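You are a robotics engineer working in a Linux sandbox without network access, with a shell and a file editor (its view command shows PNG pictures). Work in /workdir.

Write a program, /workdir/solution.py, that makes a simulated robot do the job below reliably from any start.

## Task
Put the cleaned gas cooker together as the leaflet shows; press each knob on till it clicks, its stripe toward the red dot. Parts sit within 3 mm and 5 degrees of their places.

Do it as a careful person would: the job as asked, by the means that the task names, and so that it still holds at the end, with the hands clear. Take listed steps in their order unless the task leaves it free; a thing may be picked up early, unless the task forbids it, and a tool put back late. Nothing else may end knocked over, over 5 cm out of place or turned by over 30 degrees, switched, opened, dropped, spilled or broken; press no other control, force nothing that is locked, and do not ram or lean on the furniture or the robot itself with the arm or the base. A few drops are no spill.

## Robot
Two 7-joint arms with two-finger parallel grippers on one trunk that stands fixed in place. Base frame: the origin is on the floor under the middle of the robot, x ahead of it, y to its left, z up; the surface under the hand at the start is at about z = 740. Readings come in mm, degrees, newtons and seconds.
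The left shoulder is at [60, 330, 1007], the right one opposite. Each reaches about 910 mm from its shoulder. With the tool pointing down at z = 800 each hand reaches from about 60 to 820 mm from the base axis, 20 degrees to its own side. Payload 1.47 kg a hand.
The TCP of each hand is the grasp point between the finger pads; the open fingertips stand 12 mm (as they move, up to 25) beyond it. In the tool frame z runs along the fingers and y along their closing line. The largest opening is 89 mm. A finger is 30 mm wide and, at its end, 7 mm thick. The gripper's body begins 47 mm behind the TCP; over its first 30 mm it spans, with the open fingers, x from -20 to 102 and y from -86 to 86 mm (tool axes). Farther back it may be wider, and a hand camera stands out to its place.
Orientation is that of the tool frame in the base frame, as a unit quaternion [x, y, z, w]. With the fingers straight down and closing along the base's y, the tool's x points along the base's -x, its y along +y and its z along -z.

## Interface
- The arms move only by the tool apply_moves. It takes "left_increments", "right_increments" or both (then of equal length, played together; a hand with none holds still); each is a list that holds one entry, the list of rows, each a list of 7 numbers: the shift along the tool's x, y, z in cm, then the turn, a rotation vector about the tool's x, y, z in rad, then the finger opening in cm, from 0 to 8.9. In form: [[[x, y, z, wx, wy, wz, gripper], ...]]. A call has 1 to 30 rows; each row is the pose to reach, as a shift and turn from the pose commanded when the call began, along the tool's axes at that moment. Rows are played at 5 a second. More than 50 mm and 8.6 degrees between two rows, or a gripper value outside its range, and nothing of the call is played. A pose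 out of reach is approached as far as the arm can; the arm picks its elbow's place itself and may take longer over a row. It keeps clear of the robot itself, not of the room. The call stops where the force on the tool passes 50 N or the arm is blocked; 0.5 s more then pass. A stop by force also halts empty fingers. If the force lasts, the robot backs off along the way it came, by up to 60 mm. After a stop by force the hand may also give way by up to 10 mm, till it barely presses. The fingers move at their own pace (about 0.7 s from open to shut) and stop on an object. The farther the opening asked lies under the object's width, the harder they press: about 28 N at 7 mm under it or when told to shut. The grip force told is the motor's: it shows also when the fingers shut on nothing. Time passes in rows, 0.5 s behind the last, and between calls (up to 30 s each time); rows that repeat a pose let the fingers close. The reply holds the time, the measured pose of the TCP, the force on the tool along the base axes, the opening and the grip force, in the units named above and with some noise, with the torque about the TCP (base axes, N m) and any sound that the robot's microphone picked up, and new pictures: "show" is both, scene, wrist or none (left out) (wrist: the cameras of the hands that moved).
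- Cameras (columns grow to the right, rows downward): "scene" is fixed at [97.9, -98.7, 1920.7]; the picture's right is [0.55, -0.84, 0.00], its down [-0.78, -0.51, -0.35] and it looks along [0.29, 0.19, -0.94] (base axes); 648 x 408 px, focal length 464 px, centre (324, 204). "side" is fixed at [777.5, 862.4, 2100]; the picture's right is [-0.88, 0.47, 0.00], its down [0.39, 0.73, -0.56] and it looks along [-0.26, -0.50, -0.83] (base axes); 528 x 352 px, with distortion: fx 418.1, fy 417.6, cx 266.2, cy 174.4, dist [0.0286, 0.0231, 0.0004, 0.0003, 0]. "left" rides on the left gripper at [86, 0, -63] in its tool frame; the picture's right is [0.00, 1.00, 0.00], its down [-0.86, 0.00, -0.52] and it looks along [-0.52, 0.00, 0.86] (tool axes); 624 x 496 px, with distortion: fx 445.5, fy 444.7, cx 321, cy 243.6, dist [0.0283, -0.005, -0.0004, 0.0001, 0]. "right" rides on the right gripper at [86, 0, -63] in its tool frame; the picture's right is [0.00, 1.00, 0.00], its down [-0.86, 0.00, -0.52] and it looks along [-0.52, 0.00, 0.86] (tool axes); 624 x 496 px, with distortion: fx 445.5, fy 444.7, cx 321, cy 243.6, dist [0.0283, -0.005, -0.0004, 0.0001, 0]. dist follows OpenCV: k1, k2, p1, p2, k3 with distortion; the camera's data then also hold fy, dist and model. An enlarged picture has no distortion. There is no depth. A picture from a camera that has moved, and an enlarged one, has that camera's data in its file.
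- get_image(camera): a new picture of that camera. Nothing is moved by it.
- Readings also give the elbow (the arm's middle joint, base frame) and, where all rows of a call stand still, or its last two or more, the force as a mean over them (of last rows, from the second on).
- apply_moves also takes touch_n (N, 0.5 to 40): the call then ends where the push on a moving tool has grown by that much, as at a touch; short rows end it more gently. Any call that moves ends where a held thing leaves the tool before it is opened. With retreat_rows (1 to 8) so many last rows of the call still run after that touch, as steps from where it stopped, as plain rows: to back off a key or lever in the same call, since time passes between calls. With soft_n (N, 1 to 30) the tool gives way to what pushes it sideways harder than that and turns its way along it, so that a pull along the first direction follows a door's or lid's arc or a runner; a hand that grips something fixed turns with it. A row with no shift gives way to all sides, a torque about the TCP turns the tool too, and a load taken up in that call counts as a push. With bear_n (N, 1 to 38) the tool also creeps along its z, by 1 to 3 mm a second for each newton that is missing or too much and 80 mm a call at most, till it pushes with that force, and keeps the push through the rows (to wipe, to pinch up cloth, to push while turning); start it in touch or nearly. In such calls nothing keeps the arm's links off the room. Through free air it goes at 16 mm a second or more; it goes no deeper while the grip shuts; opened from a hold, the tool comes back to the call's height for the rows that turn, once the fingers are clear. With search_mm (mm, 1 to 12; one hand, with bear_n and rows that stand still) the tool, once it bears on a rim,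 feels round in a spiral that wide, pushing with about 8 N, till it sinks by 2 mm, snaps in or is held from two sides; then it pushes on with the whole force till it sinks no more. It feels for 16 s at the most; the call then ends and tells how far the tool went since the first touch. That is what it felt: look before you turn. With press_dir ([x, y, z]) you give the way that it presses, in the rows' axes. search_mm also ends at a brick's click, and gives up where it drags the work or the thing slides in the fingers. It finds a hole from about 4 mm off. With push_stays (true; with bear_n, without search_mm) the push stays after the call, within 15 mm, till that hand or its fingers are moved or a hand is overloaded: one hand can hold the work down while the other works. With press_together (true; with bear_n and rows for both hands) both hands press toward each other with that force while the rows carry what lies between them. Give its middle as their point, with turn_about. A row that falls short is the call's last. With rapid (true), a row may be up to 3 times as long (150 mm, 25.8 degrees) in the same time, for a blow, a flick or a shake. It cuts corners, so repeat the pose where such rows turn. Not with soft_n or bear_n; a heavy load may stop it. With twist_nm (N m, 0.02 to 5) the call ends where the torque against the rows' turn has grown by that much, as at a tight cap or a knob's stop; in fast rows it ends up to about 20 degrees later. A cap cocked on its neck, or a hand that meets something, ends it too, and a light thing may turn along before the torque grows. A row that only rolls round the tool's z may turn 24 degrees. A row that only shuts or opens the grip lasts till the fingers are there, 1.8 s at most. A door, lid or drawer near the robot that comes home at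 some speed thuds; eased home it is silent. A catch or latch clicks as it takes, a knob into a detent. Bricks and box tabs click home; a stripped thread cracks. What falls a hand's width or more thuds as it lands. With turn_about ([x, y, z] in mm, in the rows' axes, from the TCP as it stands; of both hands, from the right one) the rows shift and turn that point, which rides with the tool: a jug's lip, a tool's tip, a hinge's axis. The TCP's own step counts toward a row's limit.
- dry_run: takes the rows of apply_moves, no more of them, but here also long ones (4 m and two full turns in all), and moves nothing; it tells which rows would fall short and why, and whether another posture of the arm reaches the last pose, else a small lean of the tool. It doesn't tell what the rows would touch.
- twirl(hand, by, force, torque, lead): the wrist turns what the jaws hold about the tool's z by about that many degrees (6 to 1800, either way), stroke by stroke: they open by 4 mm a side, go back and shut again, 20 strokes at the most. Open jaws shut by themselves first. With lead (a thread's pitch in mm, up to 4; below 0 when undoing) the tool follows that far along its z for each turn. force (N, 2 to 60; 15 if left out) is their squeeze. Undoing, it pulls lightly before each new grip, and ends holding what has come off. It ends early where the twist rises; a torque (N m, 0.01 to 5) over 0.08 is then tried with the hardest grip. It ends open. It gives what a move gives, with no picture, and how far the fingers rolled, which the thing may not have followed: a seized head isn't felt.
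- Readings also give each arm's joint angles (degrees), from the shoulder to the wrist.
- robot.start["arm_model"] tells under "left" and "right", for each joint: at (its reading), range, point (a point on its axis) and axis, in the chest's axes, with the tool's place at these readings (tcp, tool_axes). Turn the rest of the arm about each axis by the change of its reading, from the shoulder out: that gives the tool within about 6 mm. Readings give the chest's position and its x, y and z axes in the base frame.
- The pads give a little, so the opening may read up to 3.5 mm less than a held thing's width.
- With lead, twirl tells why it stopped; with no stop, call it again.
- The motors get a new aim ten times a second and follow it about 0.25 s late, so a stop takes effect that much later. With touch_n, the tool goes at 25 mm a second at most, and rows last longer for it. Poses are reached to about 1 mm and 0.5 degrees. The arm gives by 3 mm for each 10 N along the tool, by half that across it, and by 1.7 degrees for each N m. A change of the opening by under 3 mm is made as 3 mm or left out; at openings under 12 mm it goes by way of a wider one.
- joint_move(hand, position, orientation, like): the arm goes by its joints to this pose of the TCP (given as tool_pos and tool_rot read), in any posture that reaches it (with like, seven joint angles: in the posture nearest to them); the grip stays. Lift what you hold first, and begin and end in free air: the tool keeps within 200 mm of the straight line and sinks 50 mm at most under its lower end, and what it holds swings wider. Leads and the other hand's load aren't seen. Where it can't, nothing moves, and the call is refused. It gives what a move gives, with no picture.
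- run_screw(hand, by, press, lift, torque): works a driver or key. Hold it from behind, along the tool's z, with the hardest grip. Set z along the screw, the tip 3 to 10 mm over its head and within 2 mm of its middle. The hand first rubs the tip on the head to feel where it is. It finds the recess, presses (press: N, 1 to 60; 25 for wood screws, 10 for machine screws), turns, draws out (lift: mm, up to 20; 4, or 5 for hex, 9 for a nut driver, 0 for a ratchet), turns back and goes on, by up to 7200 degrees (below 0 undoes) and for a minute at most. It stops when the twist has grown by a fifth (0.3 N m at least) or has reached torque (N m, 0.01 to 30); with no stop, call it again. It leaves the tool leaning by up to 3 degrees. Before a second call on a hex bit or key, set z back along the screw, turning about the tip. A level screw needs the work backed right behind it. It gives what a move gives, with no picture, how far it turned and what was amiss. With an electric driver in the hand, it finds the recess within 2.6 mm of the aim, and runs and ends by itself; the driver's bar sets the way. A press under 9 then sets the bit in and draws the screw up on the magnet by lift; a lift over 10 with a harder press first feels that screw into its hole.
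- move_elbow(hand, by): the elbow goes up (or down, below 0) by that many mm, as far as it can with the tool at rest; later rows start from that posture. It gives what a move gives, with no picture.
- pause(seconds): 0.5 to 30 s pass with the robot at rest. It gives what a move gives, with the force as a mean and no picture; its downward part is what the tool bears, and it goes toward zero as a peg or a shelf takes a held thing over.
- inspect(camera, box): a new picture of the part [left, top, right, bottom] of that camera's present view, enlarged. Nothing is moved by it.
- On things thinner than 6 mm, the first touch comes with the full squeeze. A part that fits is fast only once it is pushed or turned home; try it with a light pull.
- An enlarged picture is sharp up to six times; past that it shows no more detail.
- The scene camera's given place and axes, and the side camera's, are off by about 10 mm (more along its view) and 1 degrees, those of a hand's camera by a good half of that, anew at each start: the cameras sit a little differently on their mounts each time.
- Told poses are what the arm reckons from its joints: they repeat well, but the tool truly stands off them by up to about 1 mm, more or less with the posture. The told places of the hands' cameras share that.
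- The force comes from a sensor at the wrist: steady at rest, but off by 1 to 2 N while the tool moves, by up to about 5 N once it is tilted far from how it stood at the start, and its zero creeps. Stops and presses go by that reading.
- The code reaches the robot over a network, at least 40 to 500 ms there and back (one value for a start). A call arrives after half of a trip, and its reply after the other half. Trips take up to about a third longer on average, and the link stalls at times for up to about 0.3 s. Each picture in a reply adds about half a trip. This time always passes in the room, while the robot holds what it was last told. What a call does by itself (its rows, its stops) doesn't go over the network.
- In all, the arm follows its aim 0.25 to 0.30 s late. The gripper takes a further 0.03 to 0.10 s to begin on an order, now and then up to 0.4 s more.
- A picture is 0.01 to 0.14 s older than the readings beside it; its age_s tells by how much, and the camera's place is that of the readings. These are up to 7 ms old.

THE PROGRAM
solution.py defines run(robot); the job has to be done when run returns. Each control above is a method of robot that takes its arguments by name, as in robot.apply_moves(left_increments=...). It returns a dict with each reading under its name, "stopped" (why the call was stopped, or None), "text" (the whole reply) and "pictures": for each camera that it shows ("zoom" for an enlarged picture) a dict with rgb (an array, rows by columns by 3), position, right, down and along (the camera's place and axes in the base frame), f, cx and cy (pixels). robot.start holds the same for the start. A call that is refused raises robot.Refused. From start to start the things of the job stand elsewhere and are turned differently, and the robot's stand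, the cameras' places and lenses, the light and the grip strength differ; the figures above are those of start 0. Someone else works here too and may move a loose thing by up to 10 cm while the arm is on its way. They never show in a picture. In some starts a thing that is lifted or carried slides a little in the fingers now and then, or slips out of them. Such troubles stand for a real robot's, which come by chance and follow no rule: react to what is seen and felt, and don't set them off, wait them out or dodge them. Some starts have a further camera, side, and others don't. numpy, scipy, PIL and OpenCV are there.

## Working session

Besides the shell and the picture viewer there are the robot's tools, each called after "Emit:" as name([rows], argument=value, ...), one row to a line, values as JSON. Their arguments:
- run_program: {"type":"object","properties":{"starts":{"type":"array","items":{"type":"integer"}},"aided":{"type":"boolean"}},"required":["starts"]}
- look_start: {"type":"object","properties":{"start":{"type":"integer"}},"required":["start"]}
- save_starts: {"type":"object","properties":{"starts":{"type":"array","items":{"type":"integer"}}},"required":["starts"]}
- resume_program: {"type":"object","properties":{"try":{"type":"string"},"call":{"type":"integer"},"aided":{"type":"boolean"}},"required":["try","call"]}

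Start 0 reads:
time_s: 0.0
left_tool_pos: [412.6, 209.0, 1057.2]
left_tool_rot: [-0.001, 1.0, 0.0, 0.0]
left_wrist_force: [0.0, 0.0, 0.0]
left_wrist_torque: [0.0, 0.0, 0.0]
left_gripper_width: 88.8
left_grasp_force: 0.1
left_joint angles: [78.3, -32.8, -45.5, 121.6, -22.9, 83.2, -139.3]
left_elbow: [71.1, 462.8, 1272.9]
right_tool_pos: [384.3, -76.3, 1081.0]
right_tool_rot: [0.0, 1.0, 0.0, 0.0]
right_wrist_force: [0.0, 0.0, 0.0]
right_wrist_torque: [0.0, 0.0, 0.0]
right_gripper_width: 88.8
right_grasp_force: 0.1
right_joint angles: [42.7, -13.1, -4.1, 111.9, -0.9, 81.1, -141.1]
right_elbow: [50.9, -343.0, 1304.1]
chest position: [-0.1, -0.1, 1006.9]
chest axes: [[1.0, 0.0004, 0.0], [-0.0004, 1.0, 0.0], [0.0, 0.0, 1.0]]
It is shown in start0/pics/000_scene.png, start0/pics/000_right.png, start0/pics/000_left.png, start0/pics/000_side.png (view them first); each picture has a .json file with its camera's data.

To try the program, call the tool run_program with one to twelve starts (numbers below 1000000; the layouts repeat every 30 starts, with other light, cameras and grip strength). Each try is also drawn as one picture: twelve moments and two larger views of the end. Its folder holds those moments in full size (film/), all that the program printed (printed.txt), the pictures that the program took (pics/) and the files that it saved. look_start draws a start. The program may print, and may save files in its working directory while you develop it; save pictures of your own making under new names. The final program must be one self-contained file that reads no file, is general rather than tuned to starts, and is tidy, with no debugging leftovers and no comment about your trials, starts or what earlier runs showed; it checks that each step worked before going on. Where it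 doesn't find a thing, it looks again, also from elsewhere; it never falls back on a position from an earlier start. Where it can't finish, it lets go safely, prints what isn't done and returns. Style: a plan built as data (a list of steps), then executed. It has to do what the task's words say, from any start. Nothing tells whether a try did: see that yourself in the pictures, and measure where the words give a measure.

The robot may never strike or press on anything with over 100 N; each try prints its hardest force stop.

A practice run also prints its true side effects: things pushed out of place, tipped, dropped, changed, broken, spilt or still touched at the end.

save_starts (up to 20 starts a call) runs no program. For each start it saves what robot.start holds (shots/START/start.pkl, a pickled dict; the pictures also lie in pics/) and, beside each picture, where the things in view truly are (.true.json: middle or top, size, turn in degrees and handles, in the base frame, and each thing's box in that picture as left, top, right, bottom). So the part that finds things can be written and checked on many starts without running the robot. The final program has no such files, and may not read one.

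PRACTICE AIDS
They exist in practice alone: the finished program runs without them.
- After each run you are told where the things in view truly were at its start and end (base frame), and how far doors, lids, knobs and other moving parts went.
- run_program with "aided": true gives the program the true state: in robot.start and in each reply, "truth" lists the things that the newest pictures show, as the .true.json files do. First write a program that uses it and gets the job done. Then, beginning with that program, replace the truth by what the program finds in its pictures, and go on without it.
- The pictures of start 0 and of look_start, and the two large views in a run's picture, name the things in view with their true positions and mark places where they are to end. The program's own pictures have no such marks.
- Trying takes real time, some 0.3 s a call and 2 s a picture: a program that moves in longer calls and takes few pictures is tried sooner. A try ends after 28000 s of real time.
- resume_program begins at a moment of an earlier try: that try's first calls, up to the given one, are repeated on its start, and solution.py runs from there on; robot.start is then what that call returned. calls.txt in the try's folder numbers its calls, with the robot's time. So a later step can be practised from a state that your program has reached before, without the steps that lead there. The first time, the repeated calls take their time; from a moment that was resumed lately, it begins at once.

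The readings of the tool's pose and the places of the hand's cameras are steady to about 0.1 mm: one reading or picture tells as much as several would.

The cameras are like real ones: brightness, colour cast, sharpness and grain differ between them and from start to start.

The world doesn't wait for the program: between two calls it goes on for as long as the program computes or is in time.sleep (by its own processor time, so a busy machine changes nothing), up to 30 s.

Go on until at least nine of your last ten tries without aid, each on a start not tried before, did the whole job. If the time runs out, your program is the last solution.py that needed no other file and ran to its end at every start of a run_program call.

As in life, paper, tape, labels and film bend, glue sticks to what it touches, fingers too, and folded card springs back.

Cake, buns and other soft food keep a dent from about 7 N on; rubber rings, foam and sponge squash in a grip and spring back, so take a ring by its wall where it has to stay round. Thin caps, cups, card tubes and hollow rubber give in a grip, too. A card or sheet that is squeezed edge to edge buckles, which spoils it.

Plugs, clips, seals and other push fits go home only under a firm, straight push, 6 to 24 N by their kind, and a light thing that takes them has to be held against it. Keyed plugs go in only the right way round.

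```bash
cd /workdir; ls -laR . | head -50; for f in start0/pics/*.json; do echo $f; cat $f; echo; done; nproc; free -g; python3 -c "import cv2, scipy, numpy; print(cv2.__version__, scipy.__version__, numpy.__version__)"
```

```text
.:
total 16
drwxr-xr-x  4 agent agent 4096 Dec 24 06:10 .
drwxr-xr-x 22 root  root  4096 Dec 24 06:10 ..
drwxr-xr-x  2 agent agent 4096 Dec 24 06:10 pics
drwxr-xr-x  3 agent agent 4096 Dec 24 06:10 start0

./pics:
total 8
drwxr-xr-x 2 agent agent 4096 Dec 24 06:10 .
drwxr-xr-x 4 agent agent 4096 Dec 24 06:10 ..

./start0:
total 12
drwxr-xr-x 3 agent agent 4096 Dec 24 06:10 .
drwxr-xr-x 4 agent agent 4096 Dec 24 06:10 ..
drwxr-xr-x 2 agent agent 4096 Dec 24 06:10 pics

./start0/pics:
total 1588
drwxr-xr-x 2 agent agent   4096 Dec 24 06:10 .
drwxr-xr-x 3 agent agent   4096 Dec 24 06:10 ..
-rw-r--r-- 1 agent agent    271 Jan  1  1970 000_left.json
-rw-r--r-- 1 agent agent 428590 Jan  1  1970 000_left.png
-rw-r--r-- 1 agent agent    267 Jan  1  1970 000_right.json
-rw-r--r-- 1 agent agent 452545 Jan  1  1970 000_right.png
-rw-r--r-- 1 agent agent    194 Jan  1  1970 000_scene.json
-rw-r--r-- 1 agent agent 399826 Jan  1  1970 000_scene.png
-rw-r--r-- 1 agent agent    273 Jan  1  1970 000_side.json
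-rw-r--r-- 1 agent agent 313028 Jan  1  1970 000_side.png
start0/pics/000_left.json
{"position": [326.4, 208.7, 1120.1], "right": [-0.0023, 1.0, 0.0008], "down": [0.8557, 0.0016, 0.5175], "along": [0.5175, 0.0019, -0.8557], "f": 445.5, "cx": 321.0, "cy": 243.6, "fy": 444.7, "dist": [0.0283, -0.005, -0.0004, 0.0001, 0], "model": "radial", "age_s": 0.104}
start0/pics/000_right.json
{"position": [299.1, -75.7, 1144.5], "right": [-0.001, 1.0, 0.0014], "down": [0.8558, 0.0, 0.5174], "along": [0.5174, 0.0016, -0.8558], "f": 445.5, "cx": 321.0, "cy": 243.6, "fy": 444.7, "dist": [0.0283, -0.005, -0.0004, 0.0001, 0], "model": "radial", "age_s": 0.135}
start0/pics/000_scene.json
{"position": [97.9, -98.7, 1920.7], "right": [0.5485, -0.8362, 0.0], "down": [-0.7826, -0.5133, -0.3521], "along": [0.2944, 0.1931, -0.936], "f": 463.8, "cx": 324.0, "cy": 204.0, "age_s": 0.116}
start0/pics/000_side.json
{"position": [777.5, 862.4, 2100.0], "right": [-0.8849, 0.4658, 0.0], "down": [0.3855, 0.7322, -0.5614], "along": [-0.2615, -0.4968, -0.8275], "f": 418.1, "cx": 266.2, "cy": 174.4, "fy": 417.6, "dist": [0.0286, 0.0231, 0.0004, 0.0003, 0], "model": "radial", "age_s": 0.124}
2
               total        used        free      shared  buff/cache   available
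Mem:               3           0           3           0           0           3
Swap:              0           0           0
4.12.0 1.16.1 2.3.5
```

View /workdir/start0/pics/000_scene.png

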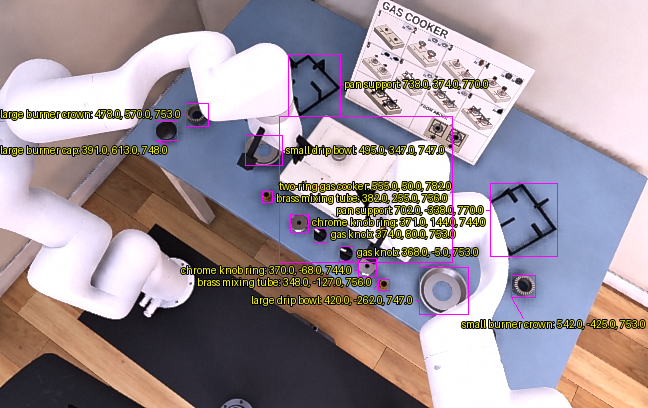

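View /workdir/start0/pics/000_right.png

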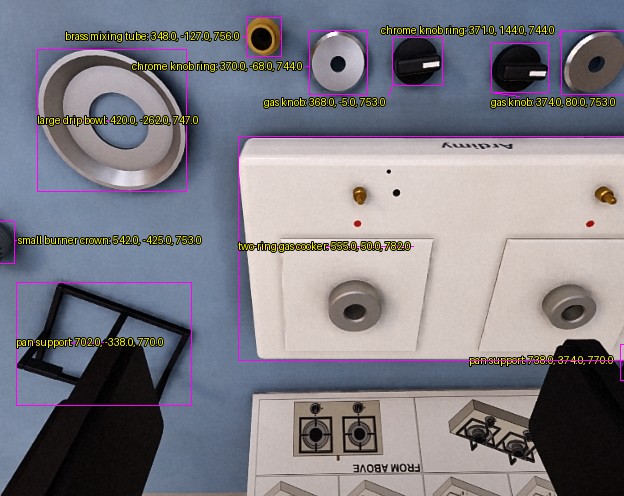

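View /workdir/start0/pics/000_left.png

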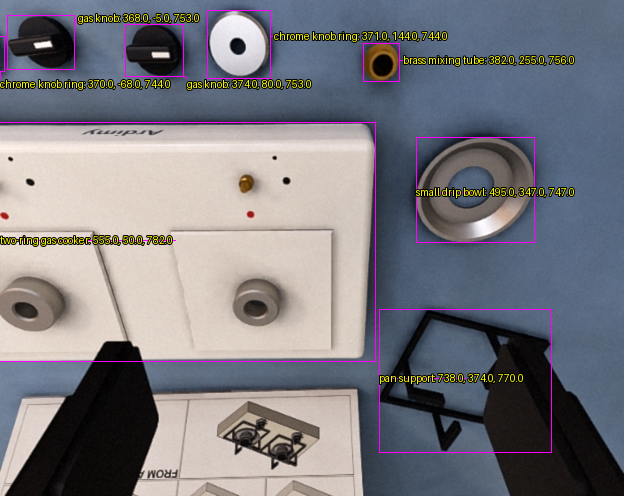

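View /workdir/start0/pics/000_side.png

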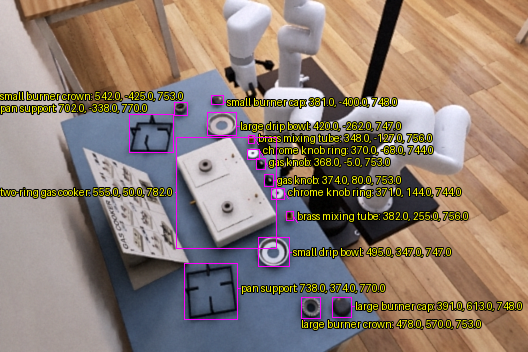

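Emit:
save_starts(starts=[0,1,2,3,4,5,6,7,8,9,10,11,12,13,14,15,16,17,18,19])

```text
shots/0: start.pkl, pics/000_scene.true.json, pics/000_right.true.json, pics/000_left.true.json, pics/000_side.true.json
shots/1: start.pkl, pics/000_scene.true.json, pics/000_right.true.json, pics/000_left.true.json, pics/000_side.true.json
shots/2: start.pkl, pics/000_scene.true.json, pics/000_right.true.json, pics/000_left.true.json, pics/000_side.true.json
shots/3: start.pkl, pics/000_scene.true.json, pics/000_right.true.json, pics/000_left.true.json, pics/000_side.true.json
shots/4: start.pkl, pics/000_scene.true.json, pics/000_right.true.json, pics/000_left.true.json, pics/000_side.true.json
shots/5: start.pkl, pics/000_scene.true.json, pics/000_right.true.json, pics/000_left.true.json, pics/000_side.true.json
shots/6: start.pkl, pics/000_scene.true.json, pics/000_right.true.json, pics/000_left.true.json, pics/000_side.true.json
shots/7: start.pkl, pics/000_scene.true.json, pics/000_right.true.json, pics/000_left.true.json, pics/000_side.true.json
shots/8: start.pkl, pics/000_scene.true.json, pics/000_right.true.json, pics/000_left.true.json, pics/000_side.true.json
shots/9: start.pkl, pics/000_scene.true.json, pics/000_right.true.json, pics/000_left.true.json, pics/000_side.true.json
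shots/10: start.pkl, pics/000_scene.true.json, pics/000_right.true.json, pics/000_left.true.json, pics/000_side.true.json
shots/11: start.pkl, pics/000_scene.true.json, pics/000_right.true.json, pics/000_left.true.json, pics/000_side.true.json
shots/12: start.pkl, pics/000_scene.true.json, pics/000_right.true.json, pics/000_left.true.json, pics/000_side.true.json
shots/13: start.pkl, pics/000_scene.true.json, pics/000_right.true.json, pics/000_left.true.json, pics/000_side.true.json
shots/14: start.pkl, pics/000_scene.true.json, pics/000_right.true.json, pics/000_left.true.json, pics/000_side.true.json
shots/15: start.pkl, pics/000_scene.true.json, pics/000_right.true.json, pics/000_left.true.json, pics/000_side.true.json
shots/16: start.pkl, pics/000_scene.true.json, pics/000_right.true.json, pics/000_left.true.json, pics/000_side.true.json
shots/17: start.pkl, pics/000_scene.true.json, pics/000_right.true.json, pics/000_left.true.json, pics/000_side.true.json
shots/18: start.pkl, pics/000_scene.true.json, pics/000_right.true.json, pics/000_left.true.json, pics/000_side.true.json
shots/19: start.pkl, pics/000_scene.true.json, pics/000_right.true.json, pics/000_left.true.json, pics/000_side.true.json
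```

```bash
cd /workdir; ls shots shots/0 shots/0/pics; cat shots/0/pics/*scene*.true.json; python3 -c "
import pickle
d=pickle.load(open('shots/0/start.pkl','rb'))
for k,v in d.items():
    if k=='pictures':
        for c,p in v.items(): print(c,{a:(b if a!='rgb' else b.shape) for a,b in p.items()})
    else: print(k,v)
"
```

```text
shots:
0
1
10
11
12
13
14
15
16
17
18
19
2
3
4
5
6
7
8
9

shots/0:
pics
start.pkl

shots/0/pics:
000_left.json
000_left.png
000_left.true.json
000_right.json
000_right.png
000_right.true.json
000_scene.json
000_scene.png
000_scene.true.json
000_side.json
000_side.png
000_side.true.json
{"time_s": 0.0, "things": [{"name": "small drip bowl", "centre": [495.0, 347.0, 747.0], "size": [104.0, 104.0, 15.0], "yaw": -126.0, "tilt": 0, "foot_top_z": [740.0, 755.0], "box": [245, 135, 282, 165]}, {"name": "brass mixing tube", "centre": [382.0, 255.0, 756.0], "size": [27.0, 27.0, 32.0], "yaw": 70.0, "tilt": 0, "foot_top_z": [740.0, 772.0], "box": [262, 191, 272, 202]}, {"name": "small burner crown", "centre": [542.0, -425.0, 753.0], "size": [51.0, 51.0, 26.0], "yaw": 146.0, "tilt": 0, "foot_top_z": [740.0, 766.0], "box": [511, 275, 535, 297]}, {"name": "small burner cap", "centre": [381.0, -400.0, 748.0], "size": [51.0, 51.0, 16.0], "yaw": -67.0, "tilt": 0, "foot_top_z": [740.0, 755.0]}, {"name": "pan support", "centre": [738.0, 374.0, 770.0], "size": [152.0, 152.0, 60.0], "yaw": 72.0, "tilt": 0, "foot_top_z": [740.0, 800.0], "box": [288, 54, 340, 116]}, {"name": "chrome knob ring", "centre": [371.0, 144.0, 744.0], "size": [48.0, 48.0, 8.0], "yaw": -14.0, "tilt": 0, "foot_top_z": [740.0, 748.0], "box": [290, 214, 308, 232]}, {"name": "large drip bowl", "centre": [420.0, -262.0, 747.0], "size": [122.0, 122.0, 15.0], "yaw": -128.0, "tilt": 0, "foot_top_z":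 [740.0, 755.0], "box": [419, 267, 468, 314]}, {"name": "brass mixing tube", "centre": [348.0, -127.0, 756.0], "size": [27.0, 27.0, 32.0], "yaw": 137.0, "tilt": 0, "foot_top_z": [740.0, 772.0], "box": [378, 279, 389, 290]}, {"name": "large burner crown", "centre": [478.0, 570.0, 753.0], "size": [59.0, 59.0, 26.0], "yaw": 82.0, "tilt": 0, "foot_top_z": [740.0, 766.0], "box": [185, 103, 208, 126]}, {"name": "large burner cap", "centre": [391.0, 613.0, 748.0], "size": [59.0, 59.0, 16.0], "yaw": 156.0, "tilt": 0, "foot_top_z": [740.0, 755.0], "box": [155, 121, 177, 140]}, {"name": "pan support", "centre": [702.0, -338.0, 770.0], "size": [152.0, 152.0, 60.0], "yaw": -28.0, "tilt": 0, "foot_top_z": [740.0, 800.0], "box": [490, 183, 557, 256]}, {"name": "chrome knob ring", "centre": [370.0, -68.0, 744.0], "size": [48.0, 48.0, 8.0], "yaw": -90.0, "tilt": 0, "foot_top_z": [740.0, 748.0], "box": [358, 258, 376, 276]}, {"name": "gas knob", "centre": [374.0, 80.0, 753.0], "size": [36.0, 36.0, 27.0], "yaw": -1.0, "tilt": 0, "foot_top_z": [740.0, 767.0], "box": [313, 228, 327, 242]}, {"name": "gas knob", "centre": [368.0, -5.0, 753.0], "size": [36.0, 36.0, 27.0], "yaw": 7.0, "tilt": 0, "foot_top_z": [740.0, 767.0], "box": [339, 246, 353, 261]}, {"name": "two-ring gas cooker", "centre": [555.0, 50.0, 782.0], "size": [400.0, 250.0, 84.0], "yaw": -90.0, "tilt": 0, "foot_top_z": [740.0, 824.0], "box": [279, 116, 452, 262]}]}stopped None
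text time_s: 0.0
left_tool_pos: [412.6, 209.0, 1057.2]
left_tool_rot: [-0.001, 1.0, 0.0, 0.0]
left_wrist_force: [0.0, 0.0, 0.0]
left_wrist_torque: [0.0, 0.0, 0.0]
left_gripper_width: 88.8
left_grasp_force: 0.1
left_joint angles: [78.3, -32.8, -45.5, 121.6, -22.9, 83.2, -139.3]
left_elbow: [71.1, 462.8, 1272.9]
right_tool_pos: [384.3, -76.3, 1081.0]
right_tool_rot: [0.0, 1.0, 0.0, 0.0]
right_wrist_force: [0.0, 0.0, 0.0]
right_wrist_torque: [0.0, 0.0, 0.0]
right_gripper_width: 88.8
right_grasp_force: 0.1
right_joint angles: [42.7, -13.1, -4.1, 111.9, -0.9, 81.1, -141.1]
right_elbow: [50.9, -343.0, 1304.1]
chest position: [-0.1, -0.1, 1006.9]
chest axes: [[1.0, 0.0004, 0.0], [-0.0004, 1.0, 0.0], [0.0, 0.0, 1.0]]
time_s 0.0
left_tool_pos [412.6, 209.0, 1057.2]
left_tool_rot [-0.001, 1.0, 0.0, 0.0]
left_wrist_force [0.0, 0.0, 0.0]
left_wrist_torque [0.0, 0.0, 0.0]
left_gripper_width 88.8
left_grasp_force 0.1
left_joint angles [78.3, -32.8, -45.5, 121.6, -22.9, 83.2, -139.3]
left_elbow [71.1, 462.8, 1272.9]
right_tool_pos [384.3, -76.3, 1081.0]
right_tool_rot [0.0, 1.0, 0.0, 0.0]
right_wrist_force [0.0, 0.0, 0.0]
right_wrist_torque [0.0, 0.0, 0.0]
right_gripper_width 88.8
right_grasp_force 0.1
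right_joint angles [42.7, -13.1, -4.1, 111.9, -0.9, 81.1, -141.1]
right_elbow [50.9, -343.0, 1304.1]
chest position [-0.1, -0.1, 1006.9]
chest axes [[1.0, 0.0004, 0.0], [-0.0004, 1.0, 0.0], [0.0, 0.0, 1.0]]
scene {'position': array([  97.9,  -98.7, 1920.7]), 'right': array([ 0.5485, -0.8362,  0.    ]), 'down': array([-0.7826, -0.5133, -0.3521]), 'along': array([ 0.2944,  0.1931, -0.936 ]), 'f': 463.8, 'cx': 324.0, 'cy': 204.0, 'age_s': 0.116, 'rgb': (408, 648, 3)}
right {'position': array([ 299.1,  -75.7, 1144.5]), 'right': array([-0.001 ,  1.    ,  0.0014]), 'down': array([0.8558, 0.    , 0.5174]), 'along': array([ 0.5174,  0.0016, -0.8558]), 'f': 445.5, 'cx': 321.0, 'cy': 243.6, 'fy': 444.7, 'dist': array([ 0.0283, -0.005 , -0.0004,  0.0001,  0.    ]), 'model': 'radial', 'age_s': 0.135, 'rgb': (496, 624, 3)}
left {'position': array([ 326.4,  208.7, 1120.1]), 'right': array([-2.3e-03,  1.0e+00,  8.0e-04]), 'down': array([0.8557, 0.0016, 0.5175]), 'along': array([ 0.5175,  0.0019, -0.8557]), 'f': 445.5, 'cx': 321.0, 'cy': 243.6, 'fy': 444.7, 'dist': array([ 0.0283, -0.005 , -0.0004,  0.0001,  0.    ]), 'model': 'radial', 'age_s': 0.104, 'rgb': (496, 624, 3)}
side {'position': array([ 777.5,  862.4, 2100. ]), 'right': array([-0.8849,  0.4658,  0.    ]), 'down': array([ 0.3855,  0.7322, -0.5614]), 'along': array([-0.2615, -0.4968, -0.8275]), 'f': 418.1, 'cx': 266.2, 'cy': 174.4, 'fy': 417.6, 'dist': array([0.0286, 0.0231, 0.0004, 0.0003, 0.    ]), 'model': 'radial', 'age_s': 0.124, 'rgb': (352, 528, 3)}
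arm_model {'left': {'at': [78.32, -32.76, -45.48, 121.59, -22.88, 83.24, -139.33], 'range': [[-175.0, 175.0], [-116.0, 118.0], [-175.0, 175.0], [-3.0, 181.0], [-175.0, 175.0], [-95.0, 178.0], [-175.0, 175.0]], 'point': [[60.0, 330.0, 0.0], [60.0, 330.0, 0.0], [27.9, 485.3, 246.4], [70.8, 462.5, 266.3], [355.0, 258.5, 297.0], [355.0, 258.5, 297.0], [412.7, 209.1, 200.0]], 'axis': [[0.0, 0.0, -1.0], [0.9793, 0.2025, 0.0], [0.1096, -0.5299, -0.8409], [0.5652, 0.7292, -0.3859], [-0.7539, 0.6464, 0.1174], [0.651, 0.7591, 0.0002], [-0.0004, 0.0, 1.0]], 'slides': [False, False, False, False, False, False, False], 'tcp': [412.8, 209.1, 50.2], 'tool_axes': [[-1.0, -0.0009, -0.0004], [-0.0009, 1.0, 0.0], [0.0004, 0.0, -1.0]]}, 'right': {'at': [42.65, -13.08, -4.06, 111.95, -0.9, 81.06, -141.15], 'range': [[-175.0, 175.0], [-116.0, 118.0], [-175.0, 175.0], [-3.0, 181.0], [-175.0, 175.0], [-95.0, 178.0], [-175.0, 175.0]], 'point': [[60.0, -330.0, 0.0], [60.0, -330.0, 0.0], [11.2, -374.9, 285.4], [51.3, -343.1, 297.3], [325.0, -124.3, 320.8], [325.0, -124.3, 320.8], [384.2, -76.6, 223.9]], 'axis': [[0.0, 0.0, 1.0], [-0.6775, 0.7355, 0.0], [-0.1664, -0.1533, 0.9741], [-0.6251, 0.7804, 0.016], [0.7695, 0.6196, -0.1547], [-0.6271, 0.779, 0.0004], [0.0003, 0.0008, -1.0]], 'slides': [False, False, False, False, False, False, False], 'tcp': [384.2, -76.5, 74.1], 'tool_axes': [[-1.0, 0.0003, -0.0003], [0.0003, 1.0, 0.0008], [0.0003, 0.0008, -1.0]]}}
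```

```bash
cd /workdir; cat > mont.py <<'E'
import cv2, numpy as np, sys
def mont(files, cols, out, scale=1.0):
    ims=[cv2.imread(f) if isinstance(f,str) else f for f in files]
    ims=[cv2.resize(i,None,fx=scale,fy=scale,interpolation=cv2.INTER_AREA if scale<1 else cv2.INTER_CUBIC) for i in ims]
    h=max(i.shape[0] for i in ims); w=max(i.shape[1] for i in ims)
    rows=(len(ims)+cols-1)//cols
    M=np.zeros((rows*h,cols*w,3),np.uint8)
    for k,i in enumerate(ims):
        M[k//cols*h:k//cols*h+i.shape[0],k%cols*w:k%cols*w+i.shape[1]]=i
    cv2.imwrite(out,M)
if __name__=='__main__':
    mont(sys.argv[4:],int(sys.argv[2]),sys.argv[1],float(sys.argv[3]))
E
mkdir -p v; python3 mont.py v/a.png 3 1 $(for i in 0 1 2 3 4 5 6 7 8; do echo shots/$i/pics/000_scene.png; done)
python3 - <<'E'
import json,glob
for s in range(20):
    T={}
    for f in glob.glob(f'/workdir/shots/{s}/pics/*.true.json'):
        for t in json.load(open(f))['things']:
            T[(t['name'],tuple(t['centre']))]=t
    print(s,len(T))
    print('   ',' | '.join(f"{t['name'].replace('burner ','').replace('drip ','').replace('brass mixing ','').replace('chrome knob ','').replace('two-ring gas ','')} {int(t['centre'][0])},{int(t['centre'][1])} {t['size'][0]:.0f}x{t['size'][2]:.0f} y{t['yaw']:.0f}"+(f" z{t['foot_top_z']} {t['size']}" if 'cooker' in t['name'] else '') for k,t in sorted(T.items())))
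E
```

```text
0 15
    tube 348,-127 27x32 y137 | tube 382,255 27x32 y70 | ring 370,-68 48x8 y-90 | ring 371,144 48x8 y-14 | gas knob 368,-5 36x27 y7 | gas knob 374,80 36x27 y-1 | large cap 391,613 59x16 y156 | large crown 478,570 59x26 y82 | large bowl 420,-262 122x15 y-128 | pan support 702,-338 152x60 y-28 | pan support 738,374 152x60 y72 | small cap 381,-400 51x16 y-67 | small crown 542,-425 51x26 y146 | small bowl 495,347 104x15 y-126 | cooker 555,50 400x84 y-90 z[740.0, 824.0] [400.0, 250.0, 84.0]
1 15
    tube 427,-80 27x32 y105 | tube 433,307 27x32 y22 | ring 411,-13 48x8 y-85 | ring 412,226 48x8 y-92 | gas knob 414,146 36x27 y-174 | gas knob 440,90 36x27 y1 | large cap 434,555 59x16 y-64 | large crown 553,562 59x26 y-83 | large bowl 465,-199 122x15 y-63 | pan support 753,-242 152x60 y-23 | pan support 790,427 152x60 y104 | small cap 416,-394 51x16 y-57 | small crown 637,-416 51x26 y170 | small bowl 554,423 104x15 y-124 | cooker 605,100 400x84 y-90 z[740.0, 824.0] [400.0, 250.0, 84.0]
2 15
    tube 356,-65 27x32 y-86 | tube 376,-131 27x32 y125 | ring 342,-10 48x8 y-3 | ring 352,217 48x8 y142 | gas knob 320,76 36x27 y-79 | gas knob 380,71 36x27 y-128 | large cap 357,584 59x16 y132 | large crown 488,491 59x26 y-24 | large bowl 403,-267 122x15 y96 | pan support 626,-342 152x60 y-163 | pan support 657,394 152x60 y-116 | small cap 412,-413 51x16 y-151 | small crown 516,-486 51x26 y-92 | small bowl 469,323 104x15 y97 | cooker 555,50 400x84 y-90 z[740.0, 824.0] [400.0, 250.0, 84.0]
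3 15
    tube 444,242 27x32 y-88 | tube 555,-423 27x32 y106 | ring 450,187 48x8 y-177 | ring 472,-64 48x8 y-122 | gas knob 450,31 36x27 y96 | gas knob 453,94 36x27 y-176 | large cap 586,529 59x16 y172 | large crown 489,506 59x26 y106 | large bowl 541,-255 122x15 y-19 | pan support 707,377 152x60 y-117 | pan support 783,-308 152x60 y-90 | small cap 640,-409 51x16 y-63 | small crown 488,-490 51x26 y144 | small bowl 491,355 104x15 y84 | cooker 655,50 400x84 y-90 z[740.0, 824.0] [400.0, 250.0, 84.0]
4 15
    tube 382,-236 27x32 y126 | tube 431,346 27x32 y-107 | ring 412,6 48x8 y-113 | ring 430,258 48x8 y-105 | gas knob 417,106 36x27 y-27 | gas knob 435,182 36x27 y-156 | large cap 420,630 59x16 y-51 | large crown 521,574 59x26 y-99 | large bowl 469,-135 122x15 y-85 | pan support 681,505 152x60 y172 | pan support 750,-227 152x60 y-157 | small cap 588,-329 51x16 y-158 | small crown 500,-301 51x26 y49 | small bowl 438,446 104x15 y88 | cooker 605,150 400x84 y-90 z[740.0, 824.0] [400.0, 250.0, 84.0]
5 15
    tube 565,301 27x32 y-174 | tube 679,-192 27x32 y90 | ring 370,-87 48x8 y-126 | ring 384,92 48x8 y-89 | gas knob 349,-6 36x27 y-100 | gas knob 360,264 36x27 y-90 | large cap 371,523 59x16 y18 | large crown 558,465 59x26 y162 | large bowl 452,-298 122x15 y-96 | pan support 634,-376 152x60 y-88 | pan support 724,413 152x60 y-179 | small cap 387,-504 51x16 y160 | small crown 416,-417 51x26 y-77 | small bowl 373,374 104x15 y-91 | cooker 555,50 400x84 y-90 z[740.0, 824.0] [400.0, 250.0, 84.0]
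6 16
    tube 239,285 27x32 y-56 | tube 241,-143 27x32 y179 | ring 263,218 48x8 y-102 | ring 275,-41 48x8 y-115 | gas cooker leaflet 777,67 420x265 y-89 z[740.0, 1005.0] [420.0, 193.0, 265.0] | gas knob 250,74 36x27 y-39 | gas knob 256,142 36x27 y-171 | large cap 275,600 59x16 y-113 | large crown 392,581 59x26 y-72 | large bowl 352,-179 122x15 y-87 | pan support 556,-263 152x60 y-123 | pan support 601,444 152x60 y37 | small cap 401,-422 51x16 y-85 | small crown 319,-303 51x26 y4 | small bowl 350,444 104x15 y35 | cooker 455,100 400x84 y-90 z[740.0, 824.0] [400.0, 250.0, 84.0]
7 15
    tube 352,278 27x32 y-2 | tube 381,-100 27x32 y111 | ring 362,-8 48x8 y-72 | ring 381,211 48x8 y-122 | gas knob 320,397 36x27 y169 | gas knob 360,111 36x27 y-160 | large cap 528,392 59x16 y43 | large crown 373,515 59x26 y153 | large bowl 386,-216 122x15 y96 | pan support 705,-269 152x60 y-138 | pan support 708,484 152x60 y71 | small cap 478,-403 51x16 y139 | small crown 533,-158 51x26 y66 | small bowl 410,400 104x15 y-90 | cooker 555,100 400x84 y-90 z[740.0, 824.0] [400.0, 250.0, 84.0]
8 15
    tube 390,335 27x32 y-149 | tube 501,-486 27x32 y-5 | ring 389,-61 48x8 y109 | ring 411,248 48x8 y109 | gas knob 430,134 36x27 y173 | gas knob 446,7 36x27 y-2 | large cap 419,536 59x16 y-93 | large crown 533,567 59x26 y-113 | large bowl 508,-214 122x15 y176 | pan support 730,465 152x60 y-3 | pan support 745,-243 152x60 y-35 | small cap 384,-177 51x16 y-74 | small crown 494,-360 51x26 y-80 | small bowl 516,418 104x15 y-80 | cooker 605,100 400x84 y-90 z[740.0, 824.0] [400.0, 250.0, 84.0]
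9 15
    tube 276,-51 27x32 y-50 | tube 393,612 27x32 y128 | ring 313,195 48x8 y-6 | ring 326,42 48x8 y-165 | gas knob 299,110 36x27 y-7 | gas knob 338,-45 36x27 y152 | large cap 306,665 59x16 y-148 | large crown 600,401 59x26 y-99 | large bowl 360,-150 122x15 y-90 | pan support 515,-244 152x60 y90 | pan support 606,575 152x60 y-34 | small cap 354,-258 51x16 y-165 | small crown 382,-410 51x26 y-177 | small bowl 341,474 104x15 y-109 | cooker 505,150 400x84 y-90 z[740.0, 824.0] [400.0, 250.0, 84.0]
10 15
    tube 513,304 27x32 y-39 | tube 626,-247 27x32 y-172 | ring 464,-150 48x8 y-109 | ring 479,241 48x8 y8 | gas knob 451,-26 36x27 y-145 | gas knob 473,64 36x27 y106 | large cap 488,521 59x16 y87 | large crown 663,504 59x26 y47 | large bowl 526,-284 122x15 y-4 | pan support 783,333 152x60 y-35 | pan support 844,-361 152x60 y6 | small cap 573,-441 51x16 y-35 | small crown 482,-492 51x26 y133 | small bowl 603,274 104x15 y-89 | cooker 655,0 400x84 y-90 z[740.0, 824.0] [400.0, 250.0, 84.0]
11 15
    tube 299,578 27x32 y-46 | tube 479,-197 27x32 y97 | ring 323,217 48x8 y56 | ring 326,-24 48x8 y-76 | gas knob 304,143 36x27 y-147 | gas knob 337,73 36x27 y54 | large cap 330,657 59x16 y128 | large crown 489,566 59x26 y-143 | large bowl 378,-188 122x15 y94 | pan support 695,-228 152x60 y-176 | pan support 717,445 152x60 y-37 | small cap 286,-382 51x16 y-74 | small crown 438,-386 51x26 y-167 | small bowl 410,416 104x15 y142 | cooker 505,100 400x84 y-90 z[740.0, 824.0] [400.0, 250.0, 84.0]
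12 16
    tube 262,-203 27x32 y-125 | tube 516,283 27x32 y-144 | ring 237,-130 48x8 y64 | ring 426,248 48x8 y11 | gas cooker leaflet 754,-29 420x265 y-94 z[740.0, 1005.0] [420.0, 193.0, 265.0] | gas knob 258,-53 36x27 y-35 | gas knob 264,61 36x27 y166 | large cap 270,420 59x16 y96 | large crown 409,452 59x26 y76 | large bowl 373,-299 122x15 y-74 | pan support 570,-373 152x60 y113 | pan support 658,374 152x60 y91 | small cap 299,-432 51x16 y65 | small crown 410,-441 51x26 y-71 | small bowl 307,292 104x15 y-154 | cooker 455,0 400x84 y-90 z[740.0, 824.0] [400.0, 250.0, 84.0]
13 15
    tube 412,-104 27x32 y171 | tube 440,-228 27x32 y-69 | ring 415,-170 48x8 y176 | ring 421,73 48x8 y-87 | gas knob 405,141 36x27 y-125 | gas knob 420,-1 36x27 y-128 | large cap 471,459 59x16 y129 | large crown 393,223 59x26 y29 | large bowl 494,-360 122x15 y-92 | pan support 684,327 152x60 y6 | pan support 708,-369 152x60 y97 | small cap 488,-474 51x16 y-104 | small crown 480,-557 51x26 y-175 | small bowl 518,252 104x15 y-94 | cooker 605,-50 400x84 y-90 z[740.0, 824.0] [400.0, 250.0, 84.0]
14 15
    tube 362,-264 27x32 y-61 | tube 391,9 27x32 y-127 | ring 327,-27 48x8 y81 | ring 366,273 48x8 y-124 | gas knob 345,198 36x27 y79 | gas knob 377,84 36x27 y89 | large cap 429,603 59x16 y3 | large crown 570,635 59x26 y162 | large bowl 529,-203 122x15 y-106 | pan support 631,477 152x60 y-2 | pan support 722,-235 152x60 y24 | small cap 489,-379 51x16 y5 | small crown 389,-117 51x26 y-110 | small bowl 481,444 104x15 y85 | cooker 555,150 400x84 y-90 z[740.0, 824.0] [400.0, 250.0, 84.0]
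15 16
    tube 240,-101 27x32 y4 | tube 550,556 27x32 y136 | ring 237,-24 48x8 y-5 | ring 270,311 48x8 y43 | gas cooker leaflet 771,71 420x265 y-89 z[740.0, 1005.0] [420.0, 193.0, 265.0] | gas knob 240,161 36x27 y-89 | gas knob 288,42 36x27 y29 | large cap 413,434 59x16 y-178 | large crown 294,585 59x26 y3 | large bowl 388,-198 122x15 y-74 | pan support 572,426 152x60 y-6 | pan support 692,-254 152x60 y-76 | small cap 297,-395 51x16 y-147 | small crown 412,-379 51x26 y98 | small bowl 272,449 104x15 y-94 | cooker 455,100 400x84 y-90 z[740.0, 824.0] [400.0, 250.0, 84.0]
16 15
    tube 459,0 27x32 y120 | tube 779,-183 27x32 y129 | ring 474,-116 48x8 y-157 | ring 539,447 48x8 y-169 | gas knob 448,181 36x27 y46 | gas knob 678,-202 36x27 y8 | large cap 690,490 59x16 y172 | large crown 535,581 59x26 y44 | large bowl 503,-253 122x15 y-98 | pan support 819,-340 152x60 y-70 | pan support 830,394 152x60 y178 | small cap 467,-400 51x16 y-171 | small crown 620,-394 51x26 y105 | small bowl 594,337 104x15 y-165 | cooker 655,50 400x84 y-90 z[740.0, 824.0] [400.0, 250.0, 84.0]
17 15
    tube 400,-250 27x32 y41 | tube 606,509 27x32 y-50 | ring 424,-186 48x8 y15 | ring 426,104 48x8 y-159 | gas knob 412,16 36x27 y-137 | gas knob 427,-60 36x27 y-53 | large cap 437,531 59x16 y8 | large crown 390,310 59x26 y67 | large bowl 511,-323 122x15 y171 | pan support 709,297 152x60 y179 | pan support 740,-341 152x60 y-107 | small cap 445,-477 51x16 y55 | small crown 610,-501 51x26 y62 | small bowl 524,304 104x15 y-126 | cooker 605,0 400x84 y-90 z[740.0, 824.0] [400.0, 250.0, 84.0]
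18 16
    tube 303,-178 27x32 y-72 | tube 315,299 27x32 y-75 | ring 279,203 48x8 y-125 | ring 323,-73 48x8 y150 | gas cooker leaflet 803,37 420x265 y-88 z[740.0, 1005.0] [420.0, 193.0, 265.0] | gas knob 282,-1 36x27 y-19 | gas knob 333,61 36x27 y-114 | large cap 325,481 59x16 y-134 | large crown 548,525 59x26 y-95 | large bowl 452,-233 122x15 y-88 | pan support 632,-293 152x60 y-92 | pan support 703,412 152x60 y131 | small cap 456,-442 51x16 y4 | small crown 284,-427 51x26 y101 | small bowl 465,399 104x15 y-16 | cooker 505,50 400x84 y-90 z[740.0, 824.0] [400.0, 250.0, 84.0]
19 15
    tube 320,349 27x32 y122 | tube 393,85 27x32 y-162 | ring 364,-38 48x8 y-35 | ring 365,231 48x8 y-150 | gas knob 333,36 36x27 y-98 | gas knob 340,145 36x27 y-161 | large cap 571,662 59x16 y-115 | large crown 470,515 59x26 y-56 | large bowl 461,-233 122x15 y-84 | pan support 694,-262 152x60 y-160 | pan support 756,506 152x60 y5 | small cap 435,-450 51x16 y50 | small crown 529,-359 51x26 y-83 | small bowl 430,402 104x15 y-86 | cooker 555,100 400x84 y-90 z[740.0, 824.0] [400.0, 250.0, 84.0]
```

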